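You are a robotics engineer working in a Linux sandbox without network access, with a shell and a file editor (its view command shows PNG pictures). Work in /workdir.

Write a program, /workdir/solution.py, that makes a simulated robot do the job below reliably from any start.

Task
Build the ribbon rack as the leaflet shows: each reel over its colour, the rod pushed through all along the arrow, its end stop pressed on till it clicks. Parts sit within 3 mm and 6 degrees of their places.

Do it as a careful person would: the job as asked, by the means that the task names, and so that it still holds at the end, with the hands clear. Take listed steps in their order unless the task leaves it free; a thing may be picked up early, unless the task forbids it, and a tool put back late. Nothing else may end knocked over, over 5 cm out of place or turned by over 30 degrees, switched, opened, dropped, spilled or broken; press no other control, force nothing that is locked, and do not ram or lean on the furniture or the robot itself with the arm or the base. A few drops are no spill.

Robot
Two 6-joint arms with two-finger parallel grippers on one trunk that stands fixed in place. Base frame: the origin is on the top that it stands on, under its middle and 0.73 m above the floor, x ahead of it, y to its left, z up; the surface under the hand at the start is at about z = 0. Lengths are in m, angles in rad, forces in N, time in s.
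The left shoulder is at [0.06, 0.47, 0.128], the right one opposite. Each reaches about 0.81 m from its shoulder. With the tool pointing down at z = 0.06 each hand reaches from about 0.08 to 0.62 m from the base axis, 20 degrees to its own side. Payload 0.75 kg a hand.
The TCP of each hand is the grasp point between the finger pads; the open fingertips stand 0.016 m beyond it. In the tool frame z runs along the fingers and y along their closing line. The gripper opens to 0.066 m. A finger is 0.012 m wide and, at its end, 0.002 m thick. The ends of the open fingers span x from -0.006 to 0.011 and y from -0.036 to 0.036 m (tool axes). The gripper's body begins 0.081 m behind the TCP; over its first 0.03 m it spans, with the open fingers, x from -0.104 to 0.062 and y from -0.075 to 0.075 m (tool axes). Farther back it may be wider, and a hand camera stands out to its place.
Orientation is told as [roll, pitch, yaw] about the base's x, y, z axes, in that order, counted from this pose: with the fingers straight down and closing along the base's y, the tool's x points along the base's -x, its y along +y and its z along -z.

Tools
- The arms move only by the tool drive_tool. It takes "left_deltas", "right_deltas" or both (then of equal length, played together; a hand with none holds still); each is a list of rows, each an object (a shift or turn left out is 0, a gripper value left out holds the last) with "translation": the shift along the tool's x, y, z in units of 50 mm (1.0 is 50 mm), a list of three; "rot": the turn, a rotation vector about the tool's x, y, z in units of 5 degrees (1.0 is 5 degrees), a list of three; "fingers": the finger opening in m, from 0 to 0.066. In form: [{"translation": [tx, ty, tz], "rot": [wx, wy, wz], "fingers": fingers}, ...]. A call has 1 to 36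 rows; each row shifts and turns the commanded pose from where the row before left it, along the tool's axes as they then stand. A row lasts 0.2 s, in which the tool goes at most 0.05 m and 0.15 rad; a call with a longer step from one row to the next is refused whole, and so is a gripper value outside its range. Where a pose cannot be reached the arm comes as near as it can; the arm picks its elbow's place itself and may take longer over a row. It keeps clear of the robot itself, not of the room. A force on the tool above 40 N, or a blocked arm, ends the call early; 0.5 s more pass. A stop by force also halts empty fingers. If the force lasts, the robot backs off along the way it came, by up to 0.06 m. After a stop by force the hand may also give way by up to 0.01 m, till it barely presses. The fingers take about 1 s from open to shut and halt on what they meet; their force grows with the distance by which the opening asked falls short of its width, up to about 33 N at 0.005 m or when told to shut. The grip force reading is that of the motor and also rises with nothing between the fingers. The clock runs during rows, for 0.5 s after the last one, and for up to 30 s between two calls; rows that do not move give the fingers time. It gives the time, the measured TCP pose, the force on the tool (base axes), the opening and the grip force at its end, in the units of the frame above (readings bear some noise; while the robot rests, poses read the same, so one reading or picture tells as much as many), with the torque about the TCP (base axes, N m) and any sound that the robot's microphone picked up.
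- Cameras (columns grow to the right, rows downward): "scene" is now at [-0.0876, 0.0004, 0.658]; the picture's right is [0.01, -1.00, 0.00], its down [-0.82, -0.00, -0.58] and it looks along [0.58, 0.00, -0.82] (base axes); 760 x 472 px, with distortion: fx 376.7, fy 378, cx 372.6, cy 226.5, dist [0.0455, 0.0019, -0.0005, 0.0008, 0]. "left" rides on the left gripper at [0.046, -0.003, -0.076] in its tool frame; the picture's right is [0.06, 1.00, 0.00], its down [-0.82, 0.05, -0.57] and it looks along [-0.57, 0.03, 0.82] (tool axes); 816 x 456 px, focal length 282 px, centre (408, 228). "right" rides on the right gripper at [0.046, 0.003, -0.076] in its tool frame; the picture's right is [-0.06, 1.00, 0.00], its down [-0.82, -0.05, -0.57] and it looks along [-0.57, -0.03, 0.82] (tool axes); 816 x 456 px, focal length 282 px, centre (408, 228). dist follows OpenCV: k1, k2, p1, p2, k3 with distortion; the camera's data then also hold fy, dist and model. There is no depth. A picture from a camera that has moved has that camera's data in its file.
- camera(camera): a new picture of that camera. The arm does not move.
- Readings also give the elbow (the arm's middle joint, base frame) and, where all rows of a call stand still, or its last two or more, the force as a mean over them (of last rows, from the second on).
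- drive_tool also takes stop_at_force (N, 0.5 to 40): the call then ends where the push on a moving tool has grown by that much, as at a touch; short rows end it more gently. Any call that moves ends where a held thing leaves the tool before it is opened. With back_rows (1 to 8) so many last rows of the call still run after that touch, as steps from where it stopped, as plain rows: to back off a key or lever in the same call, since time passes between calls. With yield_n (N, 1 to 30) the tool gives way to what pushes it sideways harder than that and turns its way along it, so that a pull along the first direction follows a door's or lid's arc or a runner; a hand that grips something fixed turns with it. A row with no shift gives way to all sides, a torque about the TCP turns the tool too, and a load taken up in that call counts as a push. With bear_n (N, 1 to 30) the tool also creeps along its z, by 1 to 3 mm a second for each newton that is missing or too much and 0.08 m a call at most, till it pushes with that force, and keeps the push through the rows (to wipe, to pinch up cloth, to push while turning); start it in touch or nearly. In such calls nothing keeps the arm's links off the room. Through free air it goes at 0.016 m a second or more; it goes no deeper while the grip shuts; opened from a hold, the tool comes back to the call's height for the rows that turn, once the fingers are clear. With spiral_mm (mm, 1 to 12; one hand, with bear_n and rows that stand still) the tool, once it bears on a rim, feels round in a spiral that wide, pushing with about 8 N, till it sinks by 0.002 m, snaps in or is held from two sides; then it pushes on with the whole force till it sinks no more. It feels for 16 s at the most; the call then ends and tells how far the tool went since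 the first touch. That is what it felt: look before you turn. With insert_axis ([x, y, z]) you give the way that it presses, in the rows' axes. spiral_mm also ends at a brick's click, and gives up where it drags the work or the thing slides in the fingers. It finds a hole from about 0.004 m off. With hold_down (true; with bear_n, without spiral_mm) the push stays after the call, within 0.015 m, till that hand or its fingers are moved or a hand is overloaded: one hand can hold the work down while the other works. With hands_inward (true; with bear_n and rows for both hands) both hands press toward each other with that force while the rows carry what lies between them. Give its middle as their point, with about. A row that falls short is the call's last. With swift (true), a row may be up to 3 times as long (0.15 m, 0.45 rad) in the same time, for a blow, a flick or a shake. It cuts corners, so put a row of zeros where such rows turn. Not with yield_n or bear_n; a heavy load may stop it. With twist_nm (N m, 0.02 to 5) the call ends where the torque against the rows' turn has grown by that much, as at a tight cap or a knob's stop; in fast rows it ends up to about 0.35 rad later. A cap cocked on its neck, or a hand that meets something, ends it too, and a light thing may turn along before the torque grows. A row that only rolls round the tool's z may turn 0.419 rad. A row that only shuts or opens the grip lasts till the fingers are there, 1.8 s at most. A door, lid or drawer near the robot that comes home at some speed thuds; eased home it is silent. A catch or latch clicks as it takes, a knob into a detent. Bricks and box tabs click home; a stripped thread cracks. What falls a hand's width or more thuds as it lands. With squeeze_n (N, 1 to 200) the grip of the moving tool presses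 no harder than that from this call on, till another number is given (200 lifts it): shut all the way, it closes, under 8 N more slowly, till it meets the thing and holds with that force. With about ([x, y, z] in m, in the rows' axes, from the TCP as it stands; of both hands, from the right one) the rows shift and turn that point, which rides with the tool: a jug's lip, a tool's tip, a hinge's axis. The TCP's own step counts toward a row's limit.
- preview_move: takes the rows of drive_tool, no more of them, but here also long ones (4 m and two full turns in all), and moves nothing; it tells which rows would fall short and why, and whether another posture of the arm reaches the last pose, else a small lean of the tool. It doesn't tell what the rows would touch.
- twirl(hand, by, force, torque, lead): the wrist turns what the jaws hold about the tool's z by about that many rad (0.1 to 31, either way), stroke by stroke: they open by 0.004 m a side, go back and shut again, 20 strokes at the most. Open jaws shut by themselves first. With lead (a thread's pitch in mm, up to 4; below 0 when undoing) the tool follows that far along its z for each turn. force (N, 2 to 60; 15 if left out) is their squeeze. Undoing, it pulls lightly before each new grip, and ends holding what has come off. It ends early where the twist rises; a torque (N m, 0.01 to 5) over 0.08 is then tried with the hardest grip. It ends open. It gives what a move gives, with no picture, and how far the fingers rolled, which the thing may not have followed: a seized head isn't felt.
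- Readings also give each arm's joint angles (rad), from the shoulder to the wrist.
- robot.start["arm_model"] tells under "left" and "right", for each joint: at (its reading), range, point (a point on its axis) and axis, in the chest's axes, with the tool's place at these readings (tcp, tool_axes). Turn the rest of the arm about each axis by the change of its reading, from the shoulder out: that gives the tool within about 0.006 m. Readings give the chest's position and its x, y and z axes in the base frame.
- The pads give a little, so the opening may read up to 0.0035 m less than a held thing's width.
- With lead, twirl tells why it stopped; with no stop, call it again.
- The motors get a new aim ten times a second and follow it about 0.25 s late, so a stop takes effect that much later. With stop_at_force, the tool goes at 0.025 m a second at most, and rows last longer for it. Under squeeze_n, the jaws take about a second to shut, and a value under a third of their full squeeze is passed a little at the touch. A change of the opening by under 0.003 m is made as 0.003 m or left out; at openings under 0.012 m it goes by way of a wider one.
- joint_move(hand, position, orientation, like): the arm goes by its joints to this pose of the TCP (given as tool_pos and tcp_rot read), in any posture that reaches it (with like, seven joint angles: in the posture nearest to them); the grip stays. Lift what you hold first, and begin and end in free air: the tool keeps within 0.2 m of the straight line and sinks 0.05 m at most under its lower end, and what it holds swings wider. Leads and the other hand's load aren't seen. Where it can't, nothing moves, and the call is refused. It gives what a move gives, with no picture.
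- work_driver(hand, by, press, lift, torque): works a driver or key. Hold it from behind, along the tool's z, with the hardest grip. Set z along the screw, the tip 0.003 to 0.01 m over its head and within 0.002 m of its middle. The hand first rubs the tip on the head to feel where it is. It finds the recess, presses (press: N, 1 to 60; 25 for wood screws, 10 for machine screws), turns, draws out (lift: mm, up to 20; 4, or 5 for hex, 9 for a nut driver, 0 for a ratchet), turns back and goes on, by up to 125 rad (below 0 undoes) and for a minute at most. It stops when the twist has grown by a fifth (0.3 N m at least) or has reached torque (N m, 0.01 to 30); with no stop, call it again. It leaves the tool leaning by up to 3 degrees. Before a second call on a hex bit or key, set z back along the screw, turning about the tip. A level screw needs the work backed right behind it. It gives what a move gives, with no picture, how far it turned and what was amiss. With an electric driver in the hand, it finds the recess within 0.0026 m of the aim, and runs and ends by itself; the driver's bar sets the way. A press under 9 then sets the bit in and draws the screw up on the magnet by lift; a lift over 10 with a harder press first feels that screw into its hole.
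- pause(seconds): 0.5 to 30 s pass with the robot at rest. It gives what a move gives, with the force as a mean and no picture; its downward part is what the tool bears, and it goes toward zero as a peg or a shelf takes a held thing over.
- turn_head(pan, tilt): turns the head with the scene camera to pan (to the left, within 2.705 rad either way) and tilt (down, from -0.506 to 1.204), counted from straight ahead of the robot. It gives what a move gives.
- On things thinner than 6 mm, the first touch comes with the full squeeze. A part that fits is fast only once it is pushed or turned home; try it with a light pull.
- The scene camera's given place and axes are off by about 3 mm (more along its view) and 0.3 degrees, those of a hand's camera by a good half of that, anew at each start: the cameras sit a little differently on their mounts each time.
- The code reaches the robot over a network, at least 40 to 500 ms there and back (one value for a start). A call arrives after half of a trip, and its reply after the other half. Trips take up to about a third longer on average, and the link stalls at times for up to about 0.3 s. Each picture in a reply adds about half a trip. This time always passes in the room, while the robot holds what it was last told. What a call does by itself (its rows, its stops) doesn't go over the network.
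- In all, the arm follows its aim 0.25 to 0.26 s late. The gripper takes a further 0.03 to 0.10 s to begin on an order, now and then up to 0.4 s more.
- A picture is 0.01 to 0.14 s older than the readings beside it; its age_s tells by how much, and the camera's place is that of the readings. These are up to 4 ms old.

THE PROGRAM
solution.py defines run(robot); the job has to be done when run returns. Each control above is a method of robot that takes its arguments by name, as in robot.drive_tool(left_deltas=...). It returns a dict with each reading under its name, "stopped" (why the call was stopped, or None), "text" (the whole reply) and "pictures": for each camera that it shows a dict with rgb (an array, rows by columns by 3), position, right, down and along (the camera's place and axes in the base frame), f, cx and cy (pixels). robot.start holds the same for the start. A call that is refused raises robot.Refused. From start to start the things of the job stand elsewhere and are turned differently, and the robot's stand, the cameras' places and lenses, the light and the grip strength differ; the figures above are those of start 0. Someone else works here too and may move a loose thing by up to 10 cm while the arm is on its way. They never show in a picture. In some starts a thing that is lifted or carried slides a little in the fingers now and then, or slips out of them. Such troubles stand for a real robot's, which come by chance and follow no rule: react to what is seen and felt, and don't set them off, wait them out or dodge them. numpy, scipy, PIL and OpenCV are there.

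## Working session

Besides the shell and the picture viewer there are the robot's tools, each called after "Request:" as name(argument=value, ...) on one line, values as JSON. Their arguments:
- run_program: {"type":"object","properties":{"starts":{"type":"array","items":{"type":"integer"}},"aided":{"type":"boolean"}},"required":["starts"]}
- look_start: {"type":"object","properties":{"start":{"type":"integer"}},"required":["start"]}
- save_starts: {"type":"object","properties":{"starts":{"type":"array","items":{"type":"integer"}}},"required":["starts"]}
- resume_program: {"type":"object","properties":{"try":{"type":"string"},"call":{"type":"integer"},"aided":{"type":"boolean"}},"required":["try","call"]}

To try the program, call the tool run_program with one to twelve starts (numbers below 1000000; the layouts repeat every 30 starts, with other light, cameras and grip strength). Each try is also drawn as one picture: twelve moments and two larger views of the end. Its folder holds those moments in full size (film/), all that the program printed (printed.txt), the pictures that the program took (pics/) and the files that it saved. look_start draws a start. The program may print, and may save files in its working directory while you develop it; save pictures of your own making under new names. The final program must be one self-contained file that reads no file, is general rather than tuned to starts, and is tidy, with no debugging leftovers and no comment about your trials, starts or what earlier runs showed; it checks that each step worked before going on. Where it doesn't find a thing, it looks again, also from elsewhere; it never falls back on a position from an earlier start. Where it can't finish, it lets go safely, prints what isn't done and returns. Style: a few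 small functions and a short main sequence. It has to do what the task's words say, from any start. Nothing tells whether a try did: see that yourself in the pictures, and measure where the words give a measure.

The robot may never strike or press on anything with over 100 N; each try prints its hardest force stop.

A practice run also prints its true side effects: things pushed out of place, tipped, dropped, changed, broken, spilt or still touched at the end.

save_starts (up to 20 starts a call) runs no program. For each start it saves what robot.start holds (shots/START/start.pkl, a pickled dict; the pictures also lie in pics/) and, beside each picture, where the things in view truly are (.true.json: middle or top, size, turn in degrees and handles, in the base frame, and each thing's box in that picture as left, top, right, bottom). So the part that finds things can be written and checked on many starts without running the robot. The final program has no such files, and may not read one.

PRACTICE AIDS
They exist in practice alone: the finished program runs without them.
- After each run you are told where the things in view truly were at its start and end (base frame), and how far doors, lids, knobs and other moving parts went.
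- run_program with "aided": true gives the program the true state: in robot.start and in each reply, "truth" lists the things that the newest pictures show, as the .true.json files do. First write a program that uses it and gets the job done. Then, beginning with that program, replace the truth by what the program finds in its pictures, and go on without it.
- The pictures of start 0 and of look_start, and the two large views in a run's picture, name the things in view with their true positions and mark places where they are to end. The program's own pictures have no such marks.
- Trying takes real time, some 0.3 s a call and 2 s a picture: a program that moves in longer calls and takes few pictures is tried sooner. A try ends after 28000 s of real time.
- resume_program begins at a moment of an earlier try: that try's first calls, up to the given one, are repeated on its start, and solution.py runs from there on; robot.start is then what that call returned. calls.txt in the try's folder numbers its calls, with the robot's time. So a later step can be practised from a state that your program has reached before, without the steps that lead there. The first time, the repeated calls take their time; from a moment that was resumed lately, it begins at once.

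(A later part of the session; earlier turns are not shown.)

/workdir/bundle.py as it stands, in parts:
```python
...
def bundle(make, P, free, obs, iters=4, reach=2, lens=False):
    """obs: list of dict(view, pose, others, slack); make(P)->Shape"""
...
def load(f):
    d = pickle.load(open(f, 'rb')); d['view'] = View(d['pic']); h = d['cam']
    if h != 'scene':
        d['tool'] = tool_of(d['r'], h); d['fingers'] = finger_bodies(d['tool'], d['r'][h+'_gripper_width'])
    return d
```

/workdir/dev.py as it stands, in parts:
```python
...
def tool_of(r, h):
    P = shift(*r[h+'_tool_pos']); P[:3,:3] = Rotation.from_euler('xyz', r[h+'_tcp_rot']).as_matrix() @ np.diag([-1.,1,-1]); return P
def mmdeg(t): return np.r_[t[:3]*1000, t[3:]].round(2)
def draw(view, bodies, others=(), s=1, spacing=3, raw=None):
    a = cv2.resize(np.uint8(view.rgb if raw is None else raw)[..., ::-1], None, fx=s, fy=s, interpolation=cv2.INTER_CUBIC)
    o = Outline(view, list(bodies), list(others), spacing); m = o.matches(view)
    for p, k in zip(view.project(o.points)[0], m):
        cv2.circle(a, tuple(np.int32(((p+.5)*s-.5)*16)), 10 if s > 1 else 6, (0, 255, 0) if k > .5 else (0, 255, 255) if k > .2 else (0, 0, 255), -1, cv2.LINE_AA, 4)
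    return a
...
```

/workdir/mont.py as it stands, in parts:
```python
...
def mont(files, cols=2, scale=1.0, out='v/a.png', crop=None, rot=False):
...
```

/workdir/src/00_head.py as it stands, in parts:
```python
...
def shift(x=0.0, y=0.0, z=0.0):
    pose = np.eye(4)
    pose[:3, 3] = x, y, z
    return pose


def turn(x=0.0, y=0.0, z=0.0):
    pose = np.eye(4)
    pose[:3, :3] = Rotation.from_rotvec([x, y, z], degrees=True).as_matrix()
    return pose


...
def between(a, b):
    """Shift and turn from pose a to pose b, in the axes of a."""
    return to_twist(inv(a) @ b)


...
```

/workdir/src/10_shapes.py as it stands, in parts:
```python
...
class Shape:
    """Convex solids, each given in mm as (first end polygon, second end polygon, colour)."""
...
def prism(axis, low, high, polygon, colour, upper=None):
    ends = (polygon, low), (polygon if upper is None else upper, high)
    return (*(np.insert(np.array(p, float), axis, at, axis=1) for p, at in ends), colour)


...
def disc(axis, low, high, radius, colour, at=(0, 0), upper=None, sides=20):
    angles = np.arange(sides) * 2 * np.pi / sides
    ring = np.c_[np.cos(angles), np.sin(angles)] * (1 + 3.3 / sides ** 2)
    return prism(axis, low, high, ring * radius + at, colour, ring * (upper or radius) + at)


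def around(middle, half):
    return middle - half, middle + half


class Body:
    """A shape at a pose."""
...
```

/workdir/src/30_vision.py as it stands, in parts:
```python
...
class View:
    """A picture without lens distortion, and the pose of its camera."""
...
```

View /workdir/v/a.png

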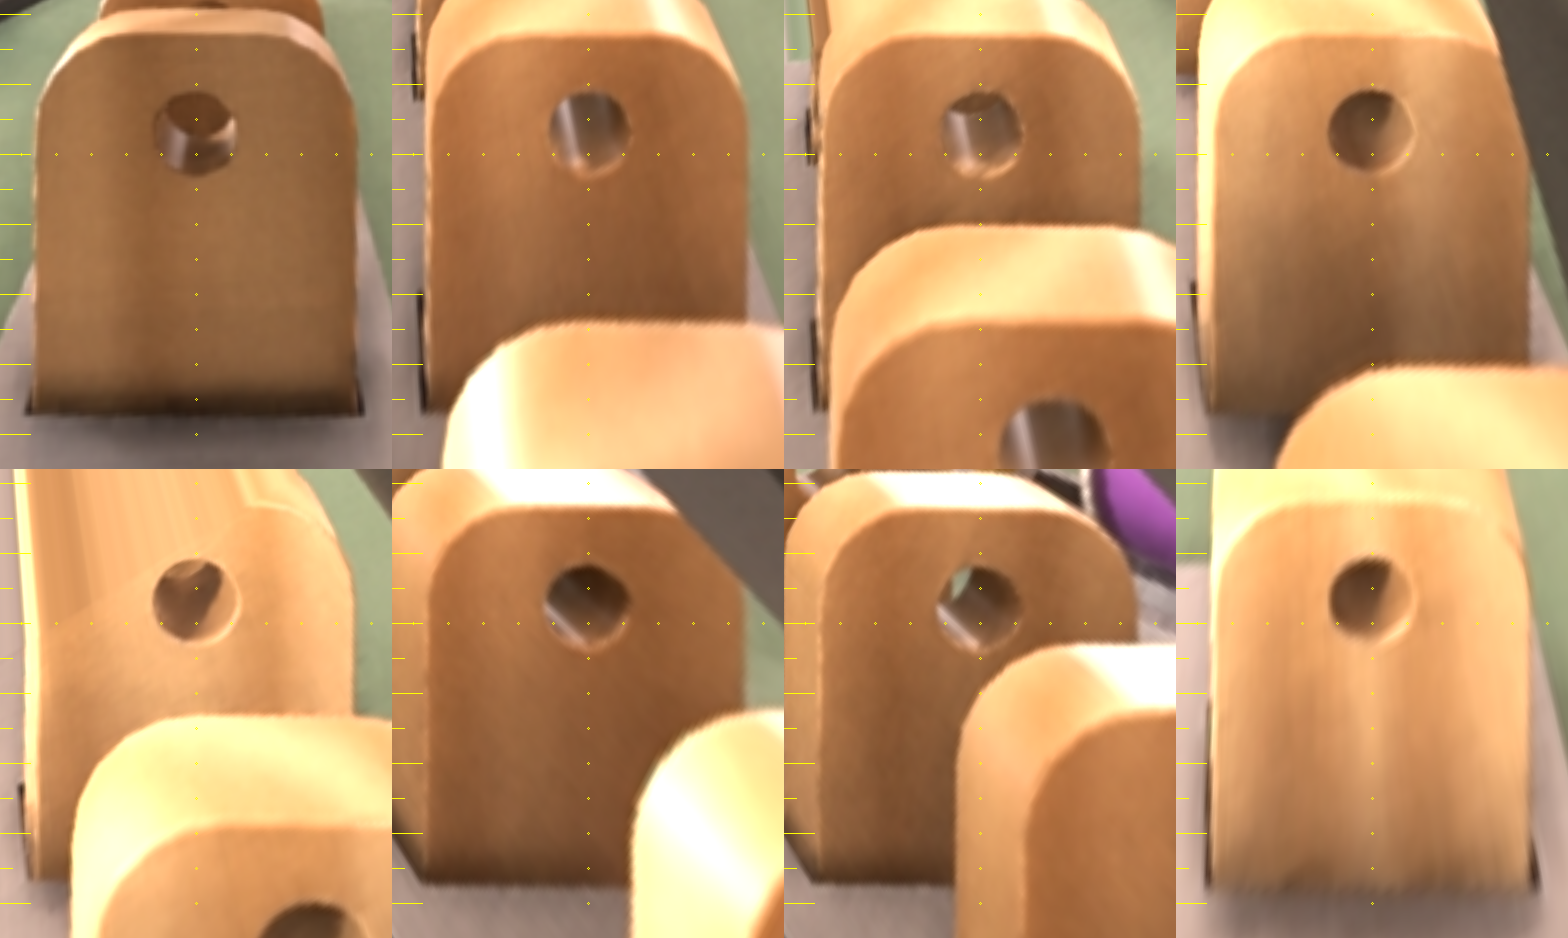

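```bash
cd /workdir; python mont.py runs/011_start25/reel*.pkl -c 2 -s 1 -k 0 0 816 330 -o v/a.png; python mont.py runs/011_start25/rod*.pkl -c 2 -s 1 -k 0 0 816 300 -o v/b.png
```

```text
(no output)
```

View /workdir/v/a.png

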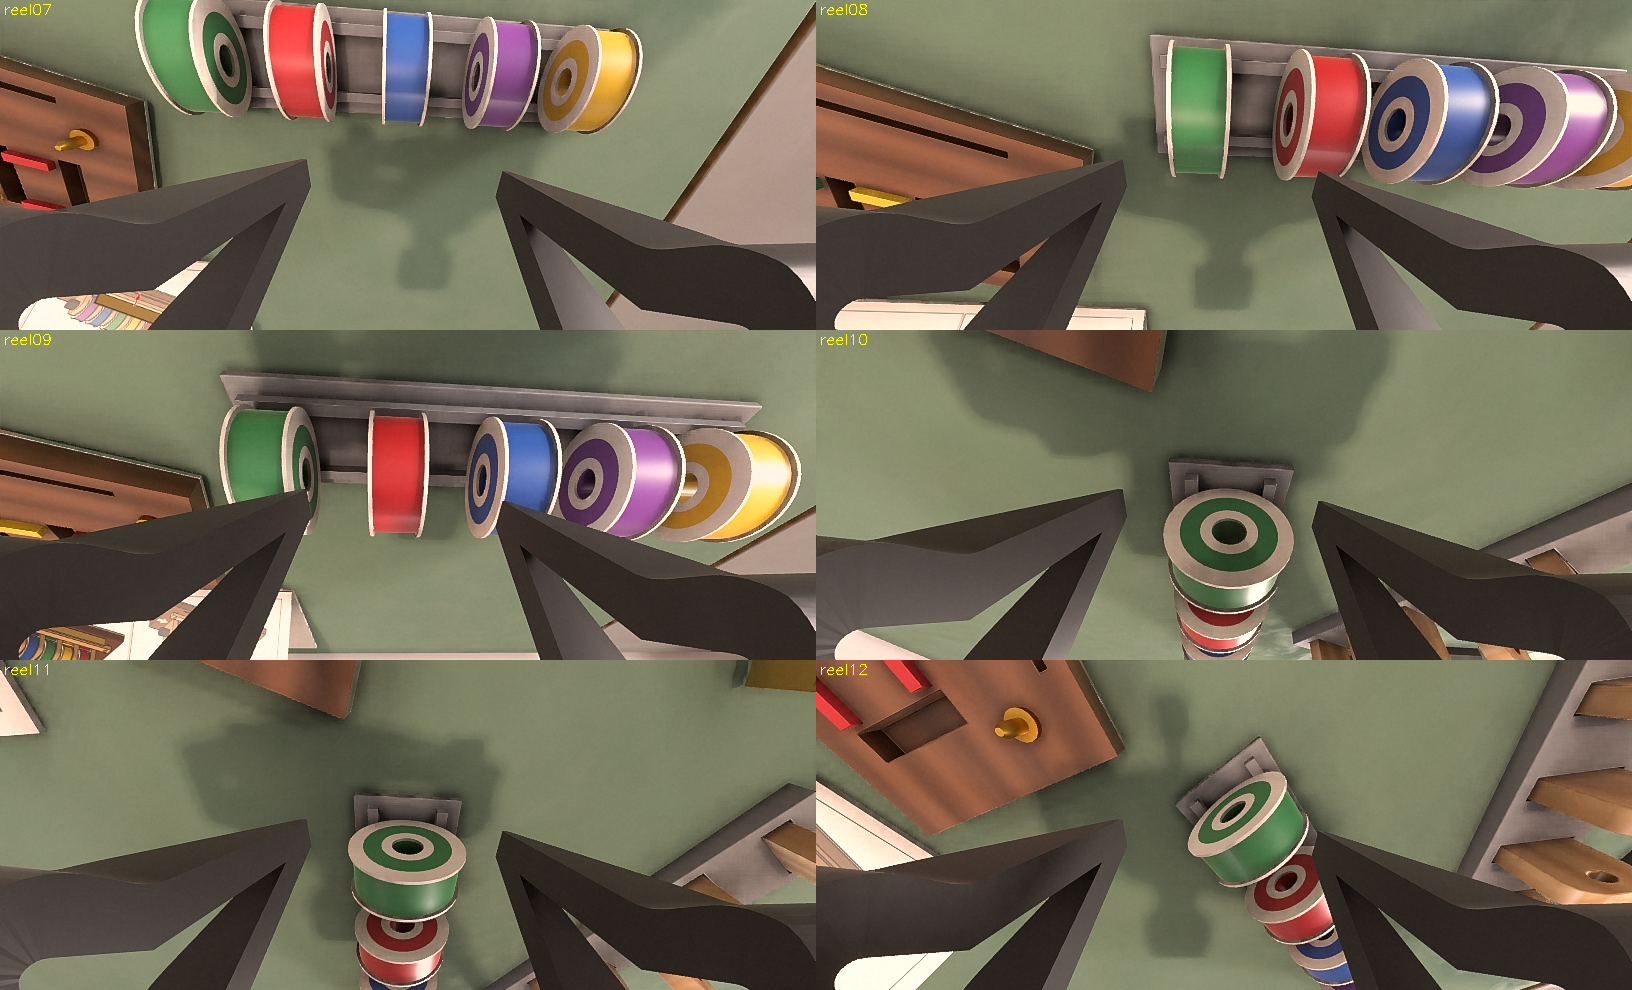

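View /workdir/v/b.png

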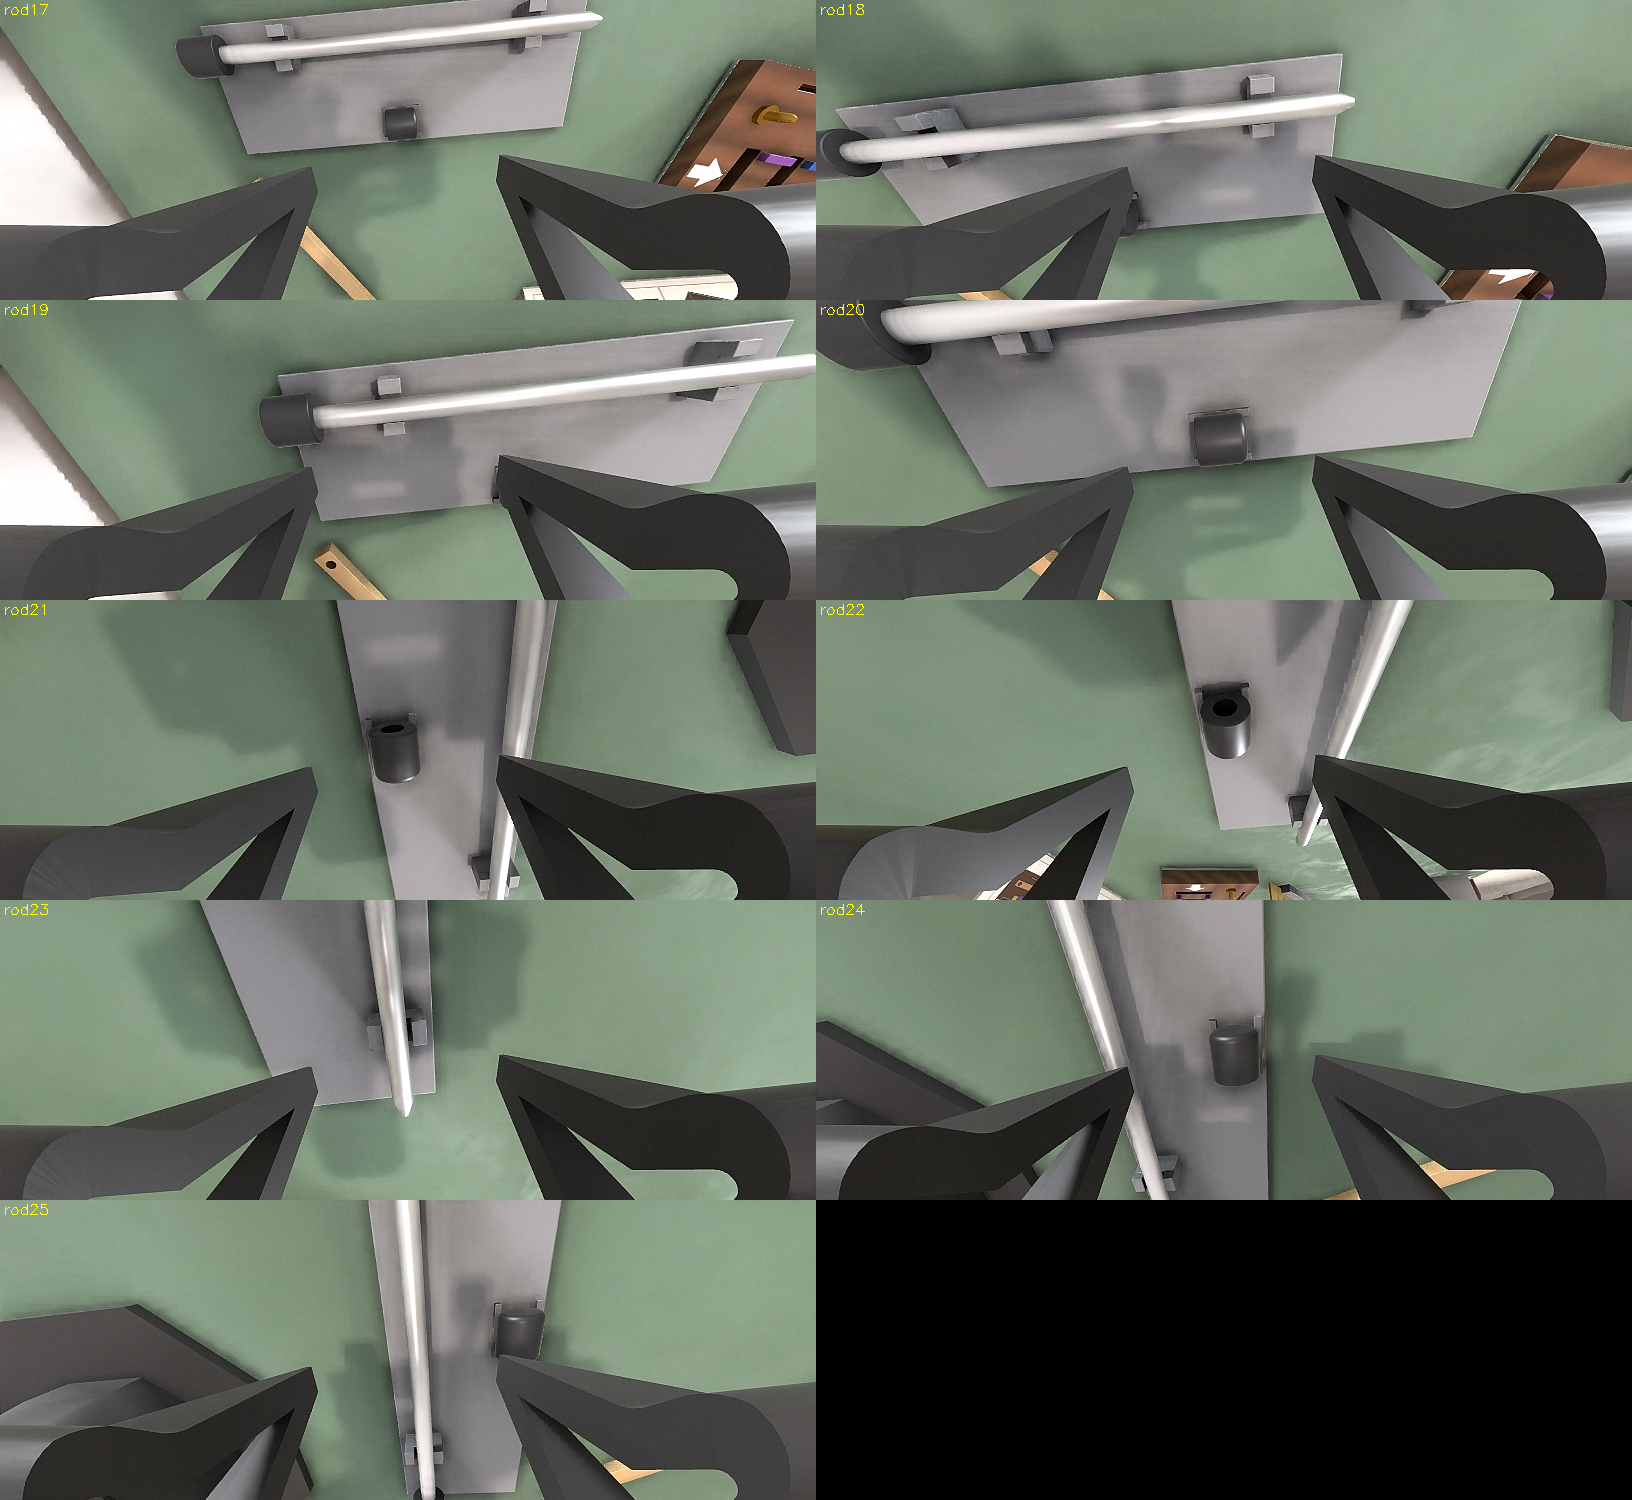

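```bash
cd /workdir; cat > t8.py <<'E'
from bundle import *
order=['yellow','purple','blue','red','green']
def make(P):
    g = type('g', (), P)
    s = [box(around(0, g.L), around(0, g.W), (0, g.H), GREY)]
    s += [box(around(0, g.rl), around(k*g.ry, g.rw), (g.H, g.rh), (105,105,112)) for k in (-1,1)]
    for i, c in enumerate(order):
        x = (i-2)*g.pitch; at=(0,34); col=RIBBONS[c]
        s += [disc(0, x-g.t, x-g.t+g.ft, g.R, WHITE, at, sides=32), disc(0, x+g.t-g.ft, x+g.t, g.R, WHITE, at, sides=32), disc(0, x-g.t+1, x+g.t-1, g.r1, col, at, sides=32),
              disc(0, x-g.t-.02, x+g.t+.02, g.r2, col, at), disc(0, x-g.t-.04, x+g.t+.04, g.r3, WHITE, at), disc(0, x-g.t-.06, x+g.t+.06, g.r4, np.array(col)*.5, at)]
    return Shape(s)
P = dict(L=137, W=32, H=4, rl=132, ry=20, rw=2.5, rh=10, pitch=55, t=12, ft=2, R=29, r1=26, r2=21, r3=11, r4=7)
obs = []
for f in sorted(glob.glob('runs/011_start25/reel*.pkl')):
    d = load(f)
    b = Body('h', make(P), shift(0.3284,0.284)@turn(z=-88)); t = time.time()
    sh, n, tw = fit(d['view'], [b], d['fingers'], d['tool'], [.006]*3+[3]*3)
    print(f[-8:], round(sh, 2), n, mmdeg(tw), round(time.time()-t, 2))
    obs.append(dict(view=d['view'], pose=b.pose, others=d['fingers'], sh=sh))
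P = bundle(make, P, [k for k in P if k != 'pitch'], obs, 5, reach=4)
P = bundle(make, P, [k for k in P if k != 'pitch'], obs, 3)
mont([draw(o['view'], [Body('', make(P), o['pose'])], o['others'])[:300] for o in obs], 2, 1)
E
python t8.py
cat > t9.py <<'E'
from bundle import *
def make(P):
    g = type('g', (), P)   # x along the rod to its tip; origin under the rod's middle; y: stop side is -y
    s = [box((g.x0, g.x1), (g.y0, g.y1), (0, g.H), (150,148,155))]
    at=(0,25)
    s += [disc(0, -125.5, g.hx, g.hr, BLACK, at), disc(0, g.hx, g.cx, g.r, STEEL, at, sides=16), disc(0, g.cx, 125.5, g.r, STEEL, at, upper=g.tr, sides=16)]
    at=(g.sy,g.sz)
    s += [disc(0, g.sx-g.sl, g.sx+g.sl-2, g.sr, BLACK, at), disc(0, g.sx+g.sl-2, g.sx+g.sl, g.sr, BLACK, at, upper=g.sr2), disc(0, g.sx-g.sl-.02, g.sx, g.br, (5,5,5), at)]
    s += [box(around(x, g.vw), around(0, g.vl), (g.H, g.vh), (110,110,116)) for x in (g.v0, g.v1)]
    return Shape(s)
P = dict(x0=-115, x1=128, y0=-64, y1=20, H=3, hx=-103.5, hr=11, cx=118, r=5, tr=2, sx=0, sy=-51, sz=16, sl=11, sr=11, sr2=9, br=5, v0=-70, v1=90, vw=5, vl=12, vh=24)
obs = []
for f in sorted(glob.glob('runs/011_start25/rod*.pkl')):
    d = load(f)
    b = Body('h', make(P), shift(0.258,-0.401)@turn(z=89)); t = time.time()
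    sh, n, tw = fit(d['view'], [b], d['fingers'], d['tool'], [.006]*3+[3]*3)
    print(f[-8:], round(sh, 2), n, mmdeg(tw), round(time.time()-t, 2))
    obs.append(dict(view=d['view'], pose=b.pose, others=d['fingers'], sh=sh))
P = bundle(make, P, [k for k in P if k != 'sz'], obs, 6, reach=6)
P = bundle(make, P, [k for k in P if k != 'sz'], obs, 3)
mont([draw(o['view'], [Body('', make(P), o['pose'])], o['others'])[:260] for o in obs], 2, 1, out='v/b.png')
E
python t9.py
```

```text
el07.pkl 0.62 1146 [-2.69 -6.44 -2.71  3.    2.42  0.28] 1.28
el08.pkl 0.56 943 [ 9.42 -7.22 -4.61  2.85 -3.69 -0.06] 0.99
el09.pkl 0.57 941 [13.37 -6.83 -5.13  2.67 -4.97 -0.66] 1.02
el10.pkl 0.46 565 [ 6.71  4.38 -4.05 -2.95  2.63  1.46] 0.77
el11.pkl 0.55 683 [ 7.07  4.01 -4.74 -0.23  2.68  0.13] 0.54
el12.pkl 0.63 512 [11.37  1.51 -4.39  4.32  0.03  0.04] 0.61
[0.75, 0.7, 0.67, 0.61, 0.63, 0.74]
L=134.77(0.08), W=29.92(0.05), H=4.59(0.19), rl=132.57(1.18), ry=19.13(0.25), rw=1.05(0.64), rh=15.85(0.95), t=12.04(0.02), ft=1.59(0.04), R=29.05(0.03), r1=26.78(0.03), r2=21.90(0.04), r3=13.03(0.04), r4=7.43(0.06)
[0.75, 0.7, 0.68, 0.62, 0.62, 0.74]
L=134.74(0.09), W=29.91(0.05), H=4.60(0.19), rl=133.46(1.05), ry=18.74(0.22), rw=0.71(0.62), rh=16.13(0.92), t=12.03(0.02), ft=1.59(0.04), R=29.08(0.03), r1=26.79(0.03), r2=21.91(0.04), r3=13.04(0.04), r4=7.50(0.06)
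od17.pkl 0.52 652 [10.49 -2.82  0.87  2.09 -6.93 -1.43] 0.46
od18.pkl 0.59 766 [ 3.56  1.29  4.11  0.9  -6.98 -2.15] 0.95
od19.pkl 0.51 794 [ 4.97 -6.62  3.99  1.58 -6.45 -2.17] 0.7
od20.pkl 0.49 524 [ 0.3  -4.78 -3.74  2.2  -2.49 -2.18] 0.58
od21.pkl 0.56 470 [ 1.59  0.87 -1.79  5.14  1.99 -2.39] 0.45
od22.pkl 0.6 322 [ 6.92  3.77  0.33  0.98  2.98 -2.64] 0.84
od23.pkl 0.56 263 [-4.51  2.28  5.04  6.47  1.52 -2.25] 0.53
od24.pkl 0.54 533 [ 2.39 -2.28 -1.92 -4.94 -1.54 -2.14] 0.46
od25.pkl 0.54 486 [ 1.   -4.49  3.47 -6.5  -2.17 -2.12] 0.52
[0.65, 0.68, 0.59, 0.66, 0.73, 0.6, 0.62, 0.73, 0.76]
x0=-124.04(0.18), x1=126.62(0.27), y0=-65.55(0.11), y1=18.36(0.05), H=4.48(0.15), hx=-104.46(0.11), hr=10.49(0.04), cx=117.81(0.33), r=4.60(0.01), tr=1.65(0.18), sx=0.16(0.20), sy=-50.94(0.08), sl=11.21(0.07), sr=10.54(0.04), sr2=8.19(0.31), br=4.94(0.14), v0=-70.42(0.14), v1=88.20(0.24), vw=7.37(0.08), vl=12.97(0.04), vh=22.38(0.24)
[0.64, 0.68, 0.59, 0.69, 0.73, 0.6, 0.62, 0.73, 0.75]
x0=-124.11(0.18), x1=126.53(0.29), y0=-65.74(0.12), y1=18.16(0.06), H=4.60(0.16), hx=-104.49(0.12), hr=10.46(0.04), cx=117.91(0.36), r=4.67(0.01), tr=1.67(0.22), sx=0.57(0.23), sy=-51.07(0.09), sl=11.11(0.08), sr=10.58(0.04), sr2=7.99(0.42), br=5.22(0.13), v0=-70.07(0.15), v1=88.56(0.27), vw=7.44(0.10), vl=13.14(0.06), vh=22.68(0.33)
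```

View /workdir/v/a.png

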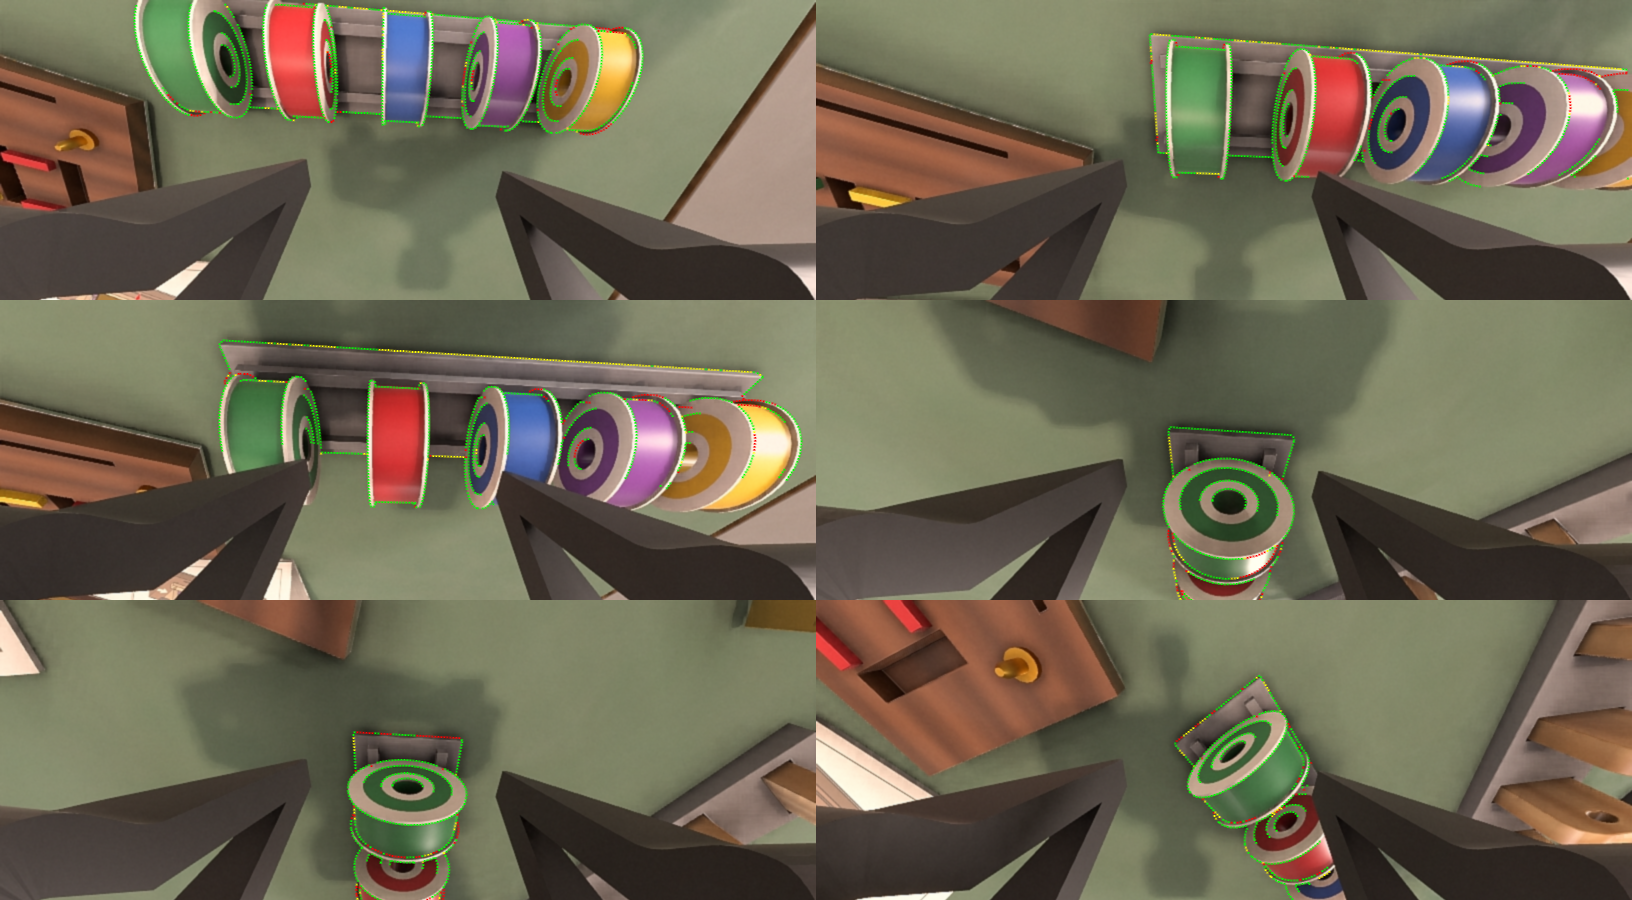

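View /workdir/v/b.png

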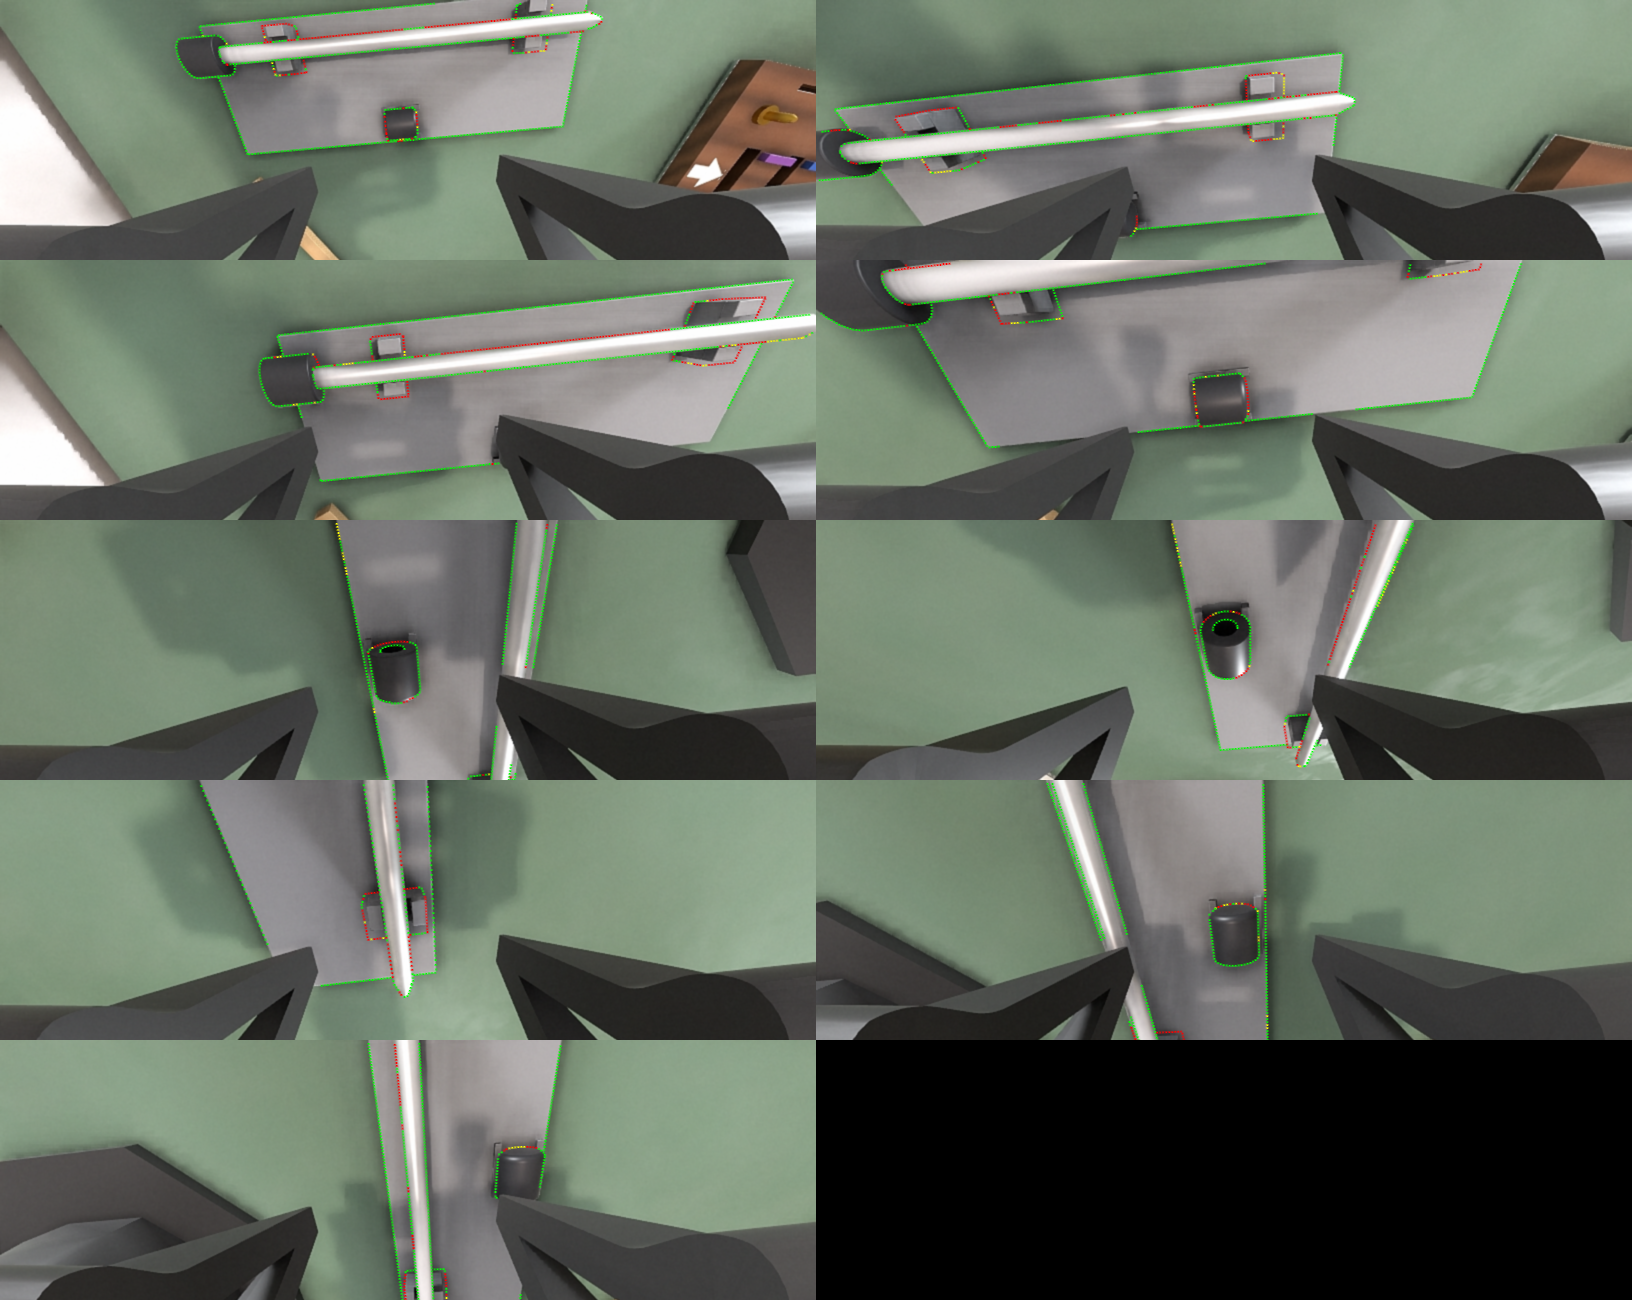

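```bash
cd /workdir; cat > t10.py <<'E'
from bundle import *
def make(P):
    g = type('g', (), P)
    s = [box(around(0, g.L), around(0, g.W), (0, g.H), GREY), box((-101.6,101.6), around(0, g.t), (4, g.top), (225,180,70))]
    return Shape(s)
P = dict(L=50, W=15, H=12, t=1.5, top=34)
obs = []
for f in sorted(glob.glob('runs/011_start25/scale*.pkl')):
    d = load(f)
    b = Body('h', make(P), shift(0.231,-0.007)@turn(z=-64)); t = time.time()
    sh, n, tw = fit(d['view'], [b], d['fingers'], d['tool'], [.006]*3+[3]*3)
    print(f[-8:], round(sh, 2), n, mmdeg(tw), round(time.time()-t, 2))
    obs.append(dict(view=d['view'], pose=b.pose, others=d['fingers'], sh=sh))
P = bundle(make, P, [k for k in P if k not in ('top','t')], obs, 6, reach=6)
P = bundle(make, P, [k for k in P if k != 'top'], obs, 3)
ims=[draw(o['view'], [Body('', make(P), o['pose'])], o['others'])[:300] for o in obs]
def make(P):
    g = type('g', (), P)
    s = [box((-125,125), around(0, g.W), (0, g.H), BEECH)]+[disc(2, 1, g.H+.02, g.r, (60,45,30), (k*g.x, 0), sides=12) for k in (-1,1)]
    return Shape(s)
P = dict(W=7, H=10, r=3.5, x=115)
obs = []
for f in sorted(glob.glob('runs/011_start25/bar*.pkl')):
    d = load(f)
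    b = Body('h', make(P), shift(0.458,-0.476)@turn(z=26)); t = time.time()
    sh, n, tw = fit(d['view'], [b], d['fingers'], d['tool'], [.006]*3+[3]*3)
    print(f[-8:], round(sh, 2), n, mmdeg(tw), round(time.time()-t, 2))
    obs.append(dict(view=d['view'], pose=b.pose, others=d['fingers'], sh=sh))
P = bundle(make, P, [k for k in P if k not in ('H',)], obs, 4, reach=3)
ims+=[draw(o['view'], [Body('', make(P), o['pose'])], o['others'])[:300] for o in obs]
mont(ims, 2, 1)
E
python t10.py
```

```text
le13.pkl 0.48 377 [8.63 1.25 4.64 1.93 2.13 0.67] 0.54
le14.pkl 0.61 323 [10.89 -0.91 -5.06  1.88  1.86  0.76] 0.44
le15.pkl 0.64 335 [ -3.53  -9.23 -12.61   2.56  -2.43   0.45] 0.39
le16.pkl 0.5 256 [  9.75 -15.68   3.19  -5.2   -5.54  -0.09] 0.38
[0.61, 0.69, 0.66, 0.54]
L=52.88(0.48), W=15.95(0.07), H=12.51(0.91)
[0.61, 0.69, 0.65, 0.53]
L=52.67(0.59), W=15.84(0.09), H=12.77(1.03), t=1.37(0.05)
ar26.pkl 0.78 276 [ 1.45 -0.67  2.53 -0.16 -4.34 -0.98] 0.42
ar27.pkl 0.67 238 [-2.1  -2.18  3.98  2.29 -0.65 -1.65] 0.41
ar28.pkl 0.67 89 [ 0.04 -1.57  2.82  0.61  0.36 -1.16] 0.18
ar29.pkl 0.74 247 [ 2.39 -3.7   1.78  1.24 -0.29 -2.02] 0.41
ar30.pkl 0.64 341 [-0.45 -1.51  1.76  0.08 -3.56 -1.22] 0.39
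[0.78, 0.66, 0.67, 0.74, 0.63]
W=6.97(0.06), r=3.50(0.08), x=115.23(0.16)
```

View /workdir/v/a.png

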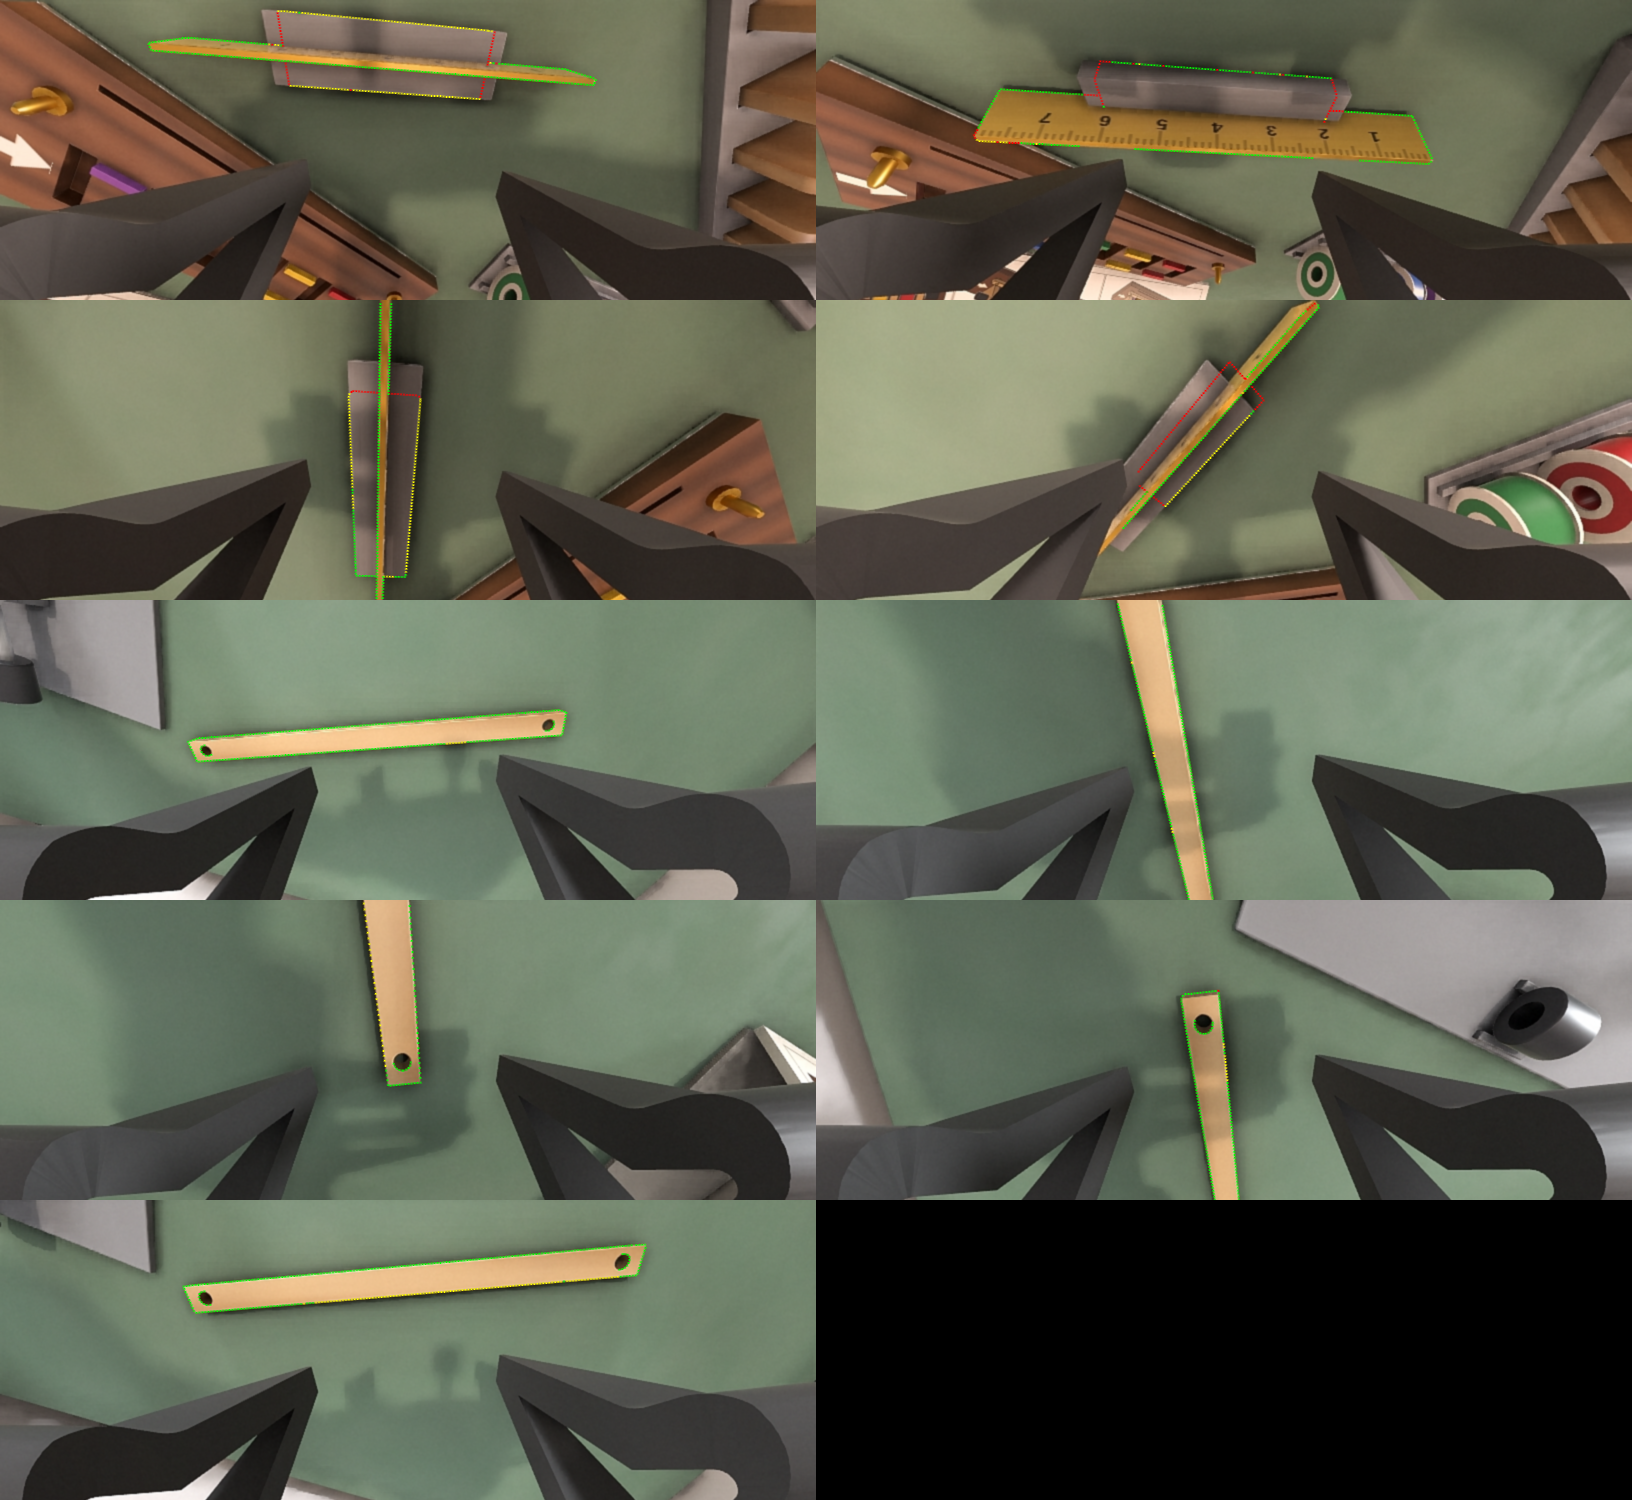

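```bash
cd /workdir; sed -i 's/P = dict(L=50, W=15/P = dict(L=60, W=16/' t10.py; python t10.py | sed -n 5,8p; cat > t11.py <<'E'
from bundle import *
DARK=(55,54,55)
def make(P, w=66):
    g = type('g', (), P); s=[]
    for side in (-1,1):
        y=side*(w/2+g.y0)
        tip=[(g.a0,y),(g.a1,y),(g.a1,y+side*g.t0),(g.a0,y+side*g.t0)]
        root=[(g.b0,y),(g.b1,y),(g.b1,y+side*g.t1),(g.b0,y+side*g.t1)]
        s.append(prism(2,g.z,-20,tip,DARK,root))
    return Shape(s)
def masks(tool,w):
    return [Body('m',Shape([box((-14,36),(k*(w/2-3),k*(w/2+26)),(-64,-18),UNKNOWN)]),tool) for k in (-1,1)]
P=dict(y0=0,a0=0,a1=10,b0=-5.5,b1=19,t0=2,t1=11,z=16)
obs=[]
for s in range(30):
    st=pickle.load(open(f'shots/{s}/start.pkl','rb'))
    for h in ('left','right'):
        v=View(st['pictures'][h]); T=tool_of(st,h); b=Body('f',make(P),T); o=masks(T,66)
        sh,n,tw=fit(v,[b],o,v.pose,[.002]*3+[.2]*3)
        obs.append(dict(view=v,pose=b.pose,others=o,T=T,slack=[.002]*3+[.2]*3,sh=sh,h=h))
print(np.round([o['sh'] for o in obs],2))
for it in range(3):
    P=bundle(make,P,['a0','b0','b1','t0'],obs,3)
    S=make(P); tw=[]
    for o in obs:
        b=Body('f',S,o['T']); sh,n,t=fit(o['view'],[b],o['others'],o['view'].pose,[.002]*3+[.2]*3,wide=True); o['pose']=b.pose; tw.append(np.r_[mmdeg(between(o['T'],b.pose)),sh])
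    tw=np.array(tw); print(tw[0::2].mean(0),tw[1::2].mean(0),tw.std(0),sep='\n')
mont([draw(o['view'],[Body('',S,o['pose'])],o['others'],s=2)[240:700,300:1300] for o in obs[:6]],2,.8)
E
python t11.py
```

```text
[0.65, 0.77, 0.66, 0.65]
L=60.01(0.14), W=16.01(0.05), H=11.95(0.35)
[0.65, 0.77, 0.66, 0.65]
L=59.93(0.16), W=15.96(0.06), H=11.94(0.37), t=1.42(0.05)
[0.66 0.67 0.7  0.61 0.81 0.82 0.36 0.6  0.46 0.58 0.41 0.66 0.63 0.64 0.62 0.42 0.77 0.65 0.5  0.62 0.75 0.62 0.64 0.58 0.66 0.67 0.66 0.75 0.83 0.83 0.79 0.64 0.83
 0.69 0.68 0.6  0.55 0.73 0.52 0.66 0.55 0.53 0.69 0.7  0.56 0.81 0.81 0.67 0.6  0.7  0.66 0.67 0.53 0.66 0.75 0.73 0.69 0.66 0.65 0.9 ]
[0.67, 0.66, 0.69, 0.61, 0.82, 0.82, 0.34, 0.59, 0.46, 0.58, 0.44, 0.66, 0.63, 0.65, 0.61, 0.43, 0.77, 0.65, 0.5, 0.62, 0.75, 0.62, 0.64, 0.58, 0.66, 0.67, 0.63, 0.74, 0.83, 0.83, 0.79, 0.64, 0.82, 0.69, 0.68, 0.59, 0.56, 0.74, 0.51, 0.66, 0.55, 0.54, 0.69, 0.7, 0.55, 0.82, 0.81, 0.67, 0.6, 0.7, 0.65, 0.67, 0.53, 0.66, 0.75, 0.72, 0.69, 0.66, 0.65, 0.9]
a0=0.15(0.05), b0=-5.88(0.06), b1=19.06(0.07), t0=1.85(0.16)
[-2.051 -0.146 -0.788 -0.033 -0.029  0.031  0.643]
[-1.983  0.164  0.225  0.041 -0.016 -0.032  0.669]
[1.377 0.918 1.69  0.051 0.025 0.052 0.109]
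[0.67, 0.66, 0.69, 0.61, 0.82, 0.82, 0.34, 0.59, 0.46, 0.58, 0.45, 0.66, 0.63, 0.65, 0.62, 0.43, 0.77, 0.65, 0.51, 0.62, 0.76, 0.62, 0.64, 0.58, 0.66, 0.67, 0.64, 0.75, 0.83, 0.83, 0.79, 0.64, 0.82, 0.69, 0.68, 0.59, 0.54, 0.74, 0.51, 0.66, 0.56, 0.54, 0.69, 0.69, 0.55, 0.82, 0.81, 0.67, 0.6, 0.7, 0.65, 0.67, 0.54, 0.66, 0.75, 0.72, 0.69, 0.66, 0.65, 0.9]
a0=0.15(0.05), b0=-5.92(0.06), b1=19.04(0.07), t0=1.84(0.16)
[-2.044 -0.146 -0.795 -0.033 -0.03   0.03   0.642]
[-1.973  0.164  0.216  0.039 -0.018 -0.032  0.669]
[1.376 0.917 1.689 0.051 0.025 0.052 0.11 ]
[0.67, 0.66, 0.69, 0.61, 0.82, 0.82, 0.34, 0.59, 0.46, 0.58, 0.45, 0.66, 0.62, 0.65, 0.62, 0.43, 0.77, 0.65, 0.51, 0.62, 0.76, 0.62, 0.64, 0.58, 0.66, 0.67, 0.64, 0.75, 0.83, 0.83, 0.79, 0.64, 0.82, 0.69, 0.68, 0.59, 0.54, 0.74, 0.51, 0.66, 0.56, 0.54, 0.69, 0.7, 0.55, 0.82, 0.81, 0.67, 0.6, 0.7, 0.65, 0.67, 0.54, 0.66, 0.75, 0.72, 0.69, 0.66, 0.65, 0.9]
a0=0.15(0.05), b0=-5.92(0.06), b1=19.04(0.07), t0=1.84(0.16)
[-2.041 -0.146 -0.798 -0.033 -0.031  0.03   0.642]
[-1.971  0.164  0.214  0.04  -0.018 -0.032  0.669]
[1.376 0.917 1.687 0.051 0.024 0.051 0.11 ]
```

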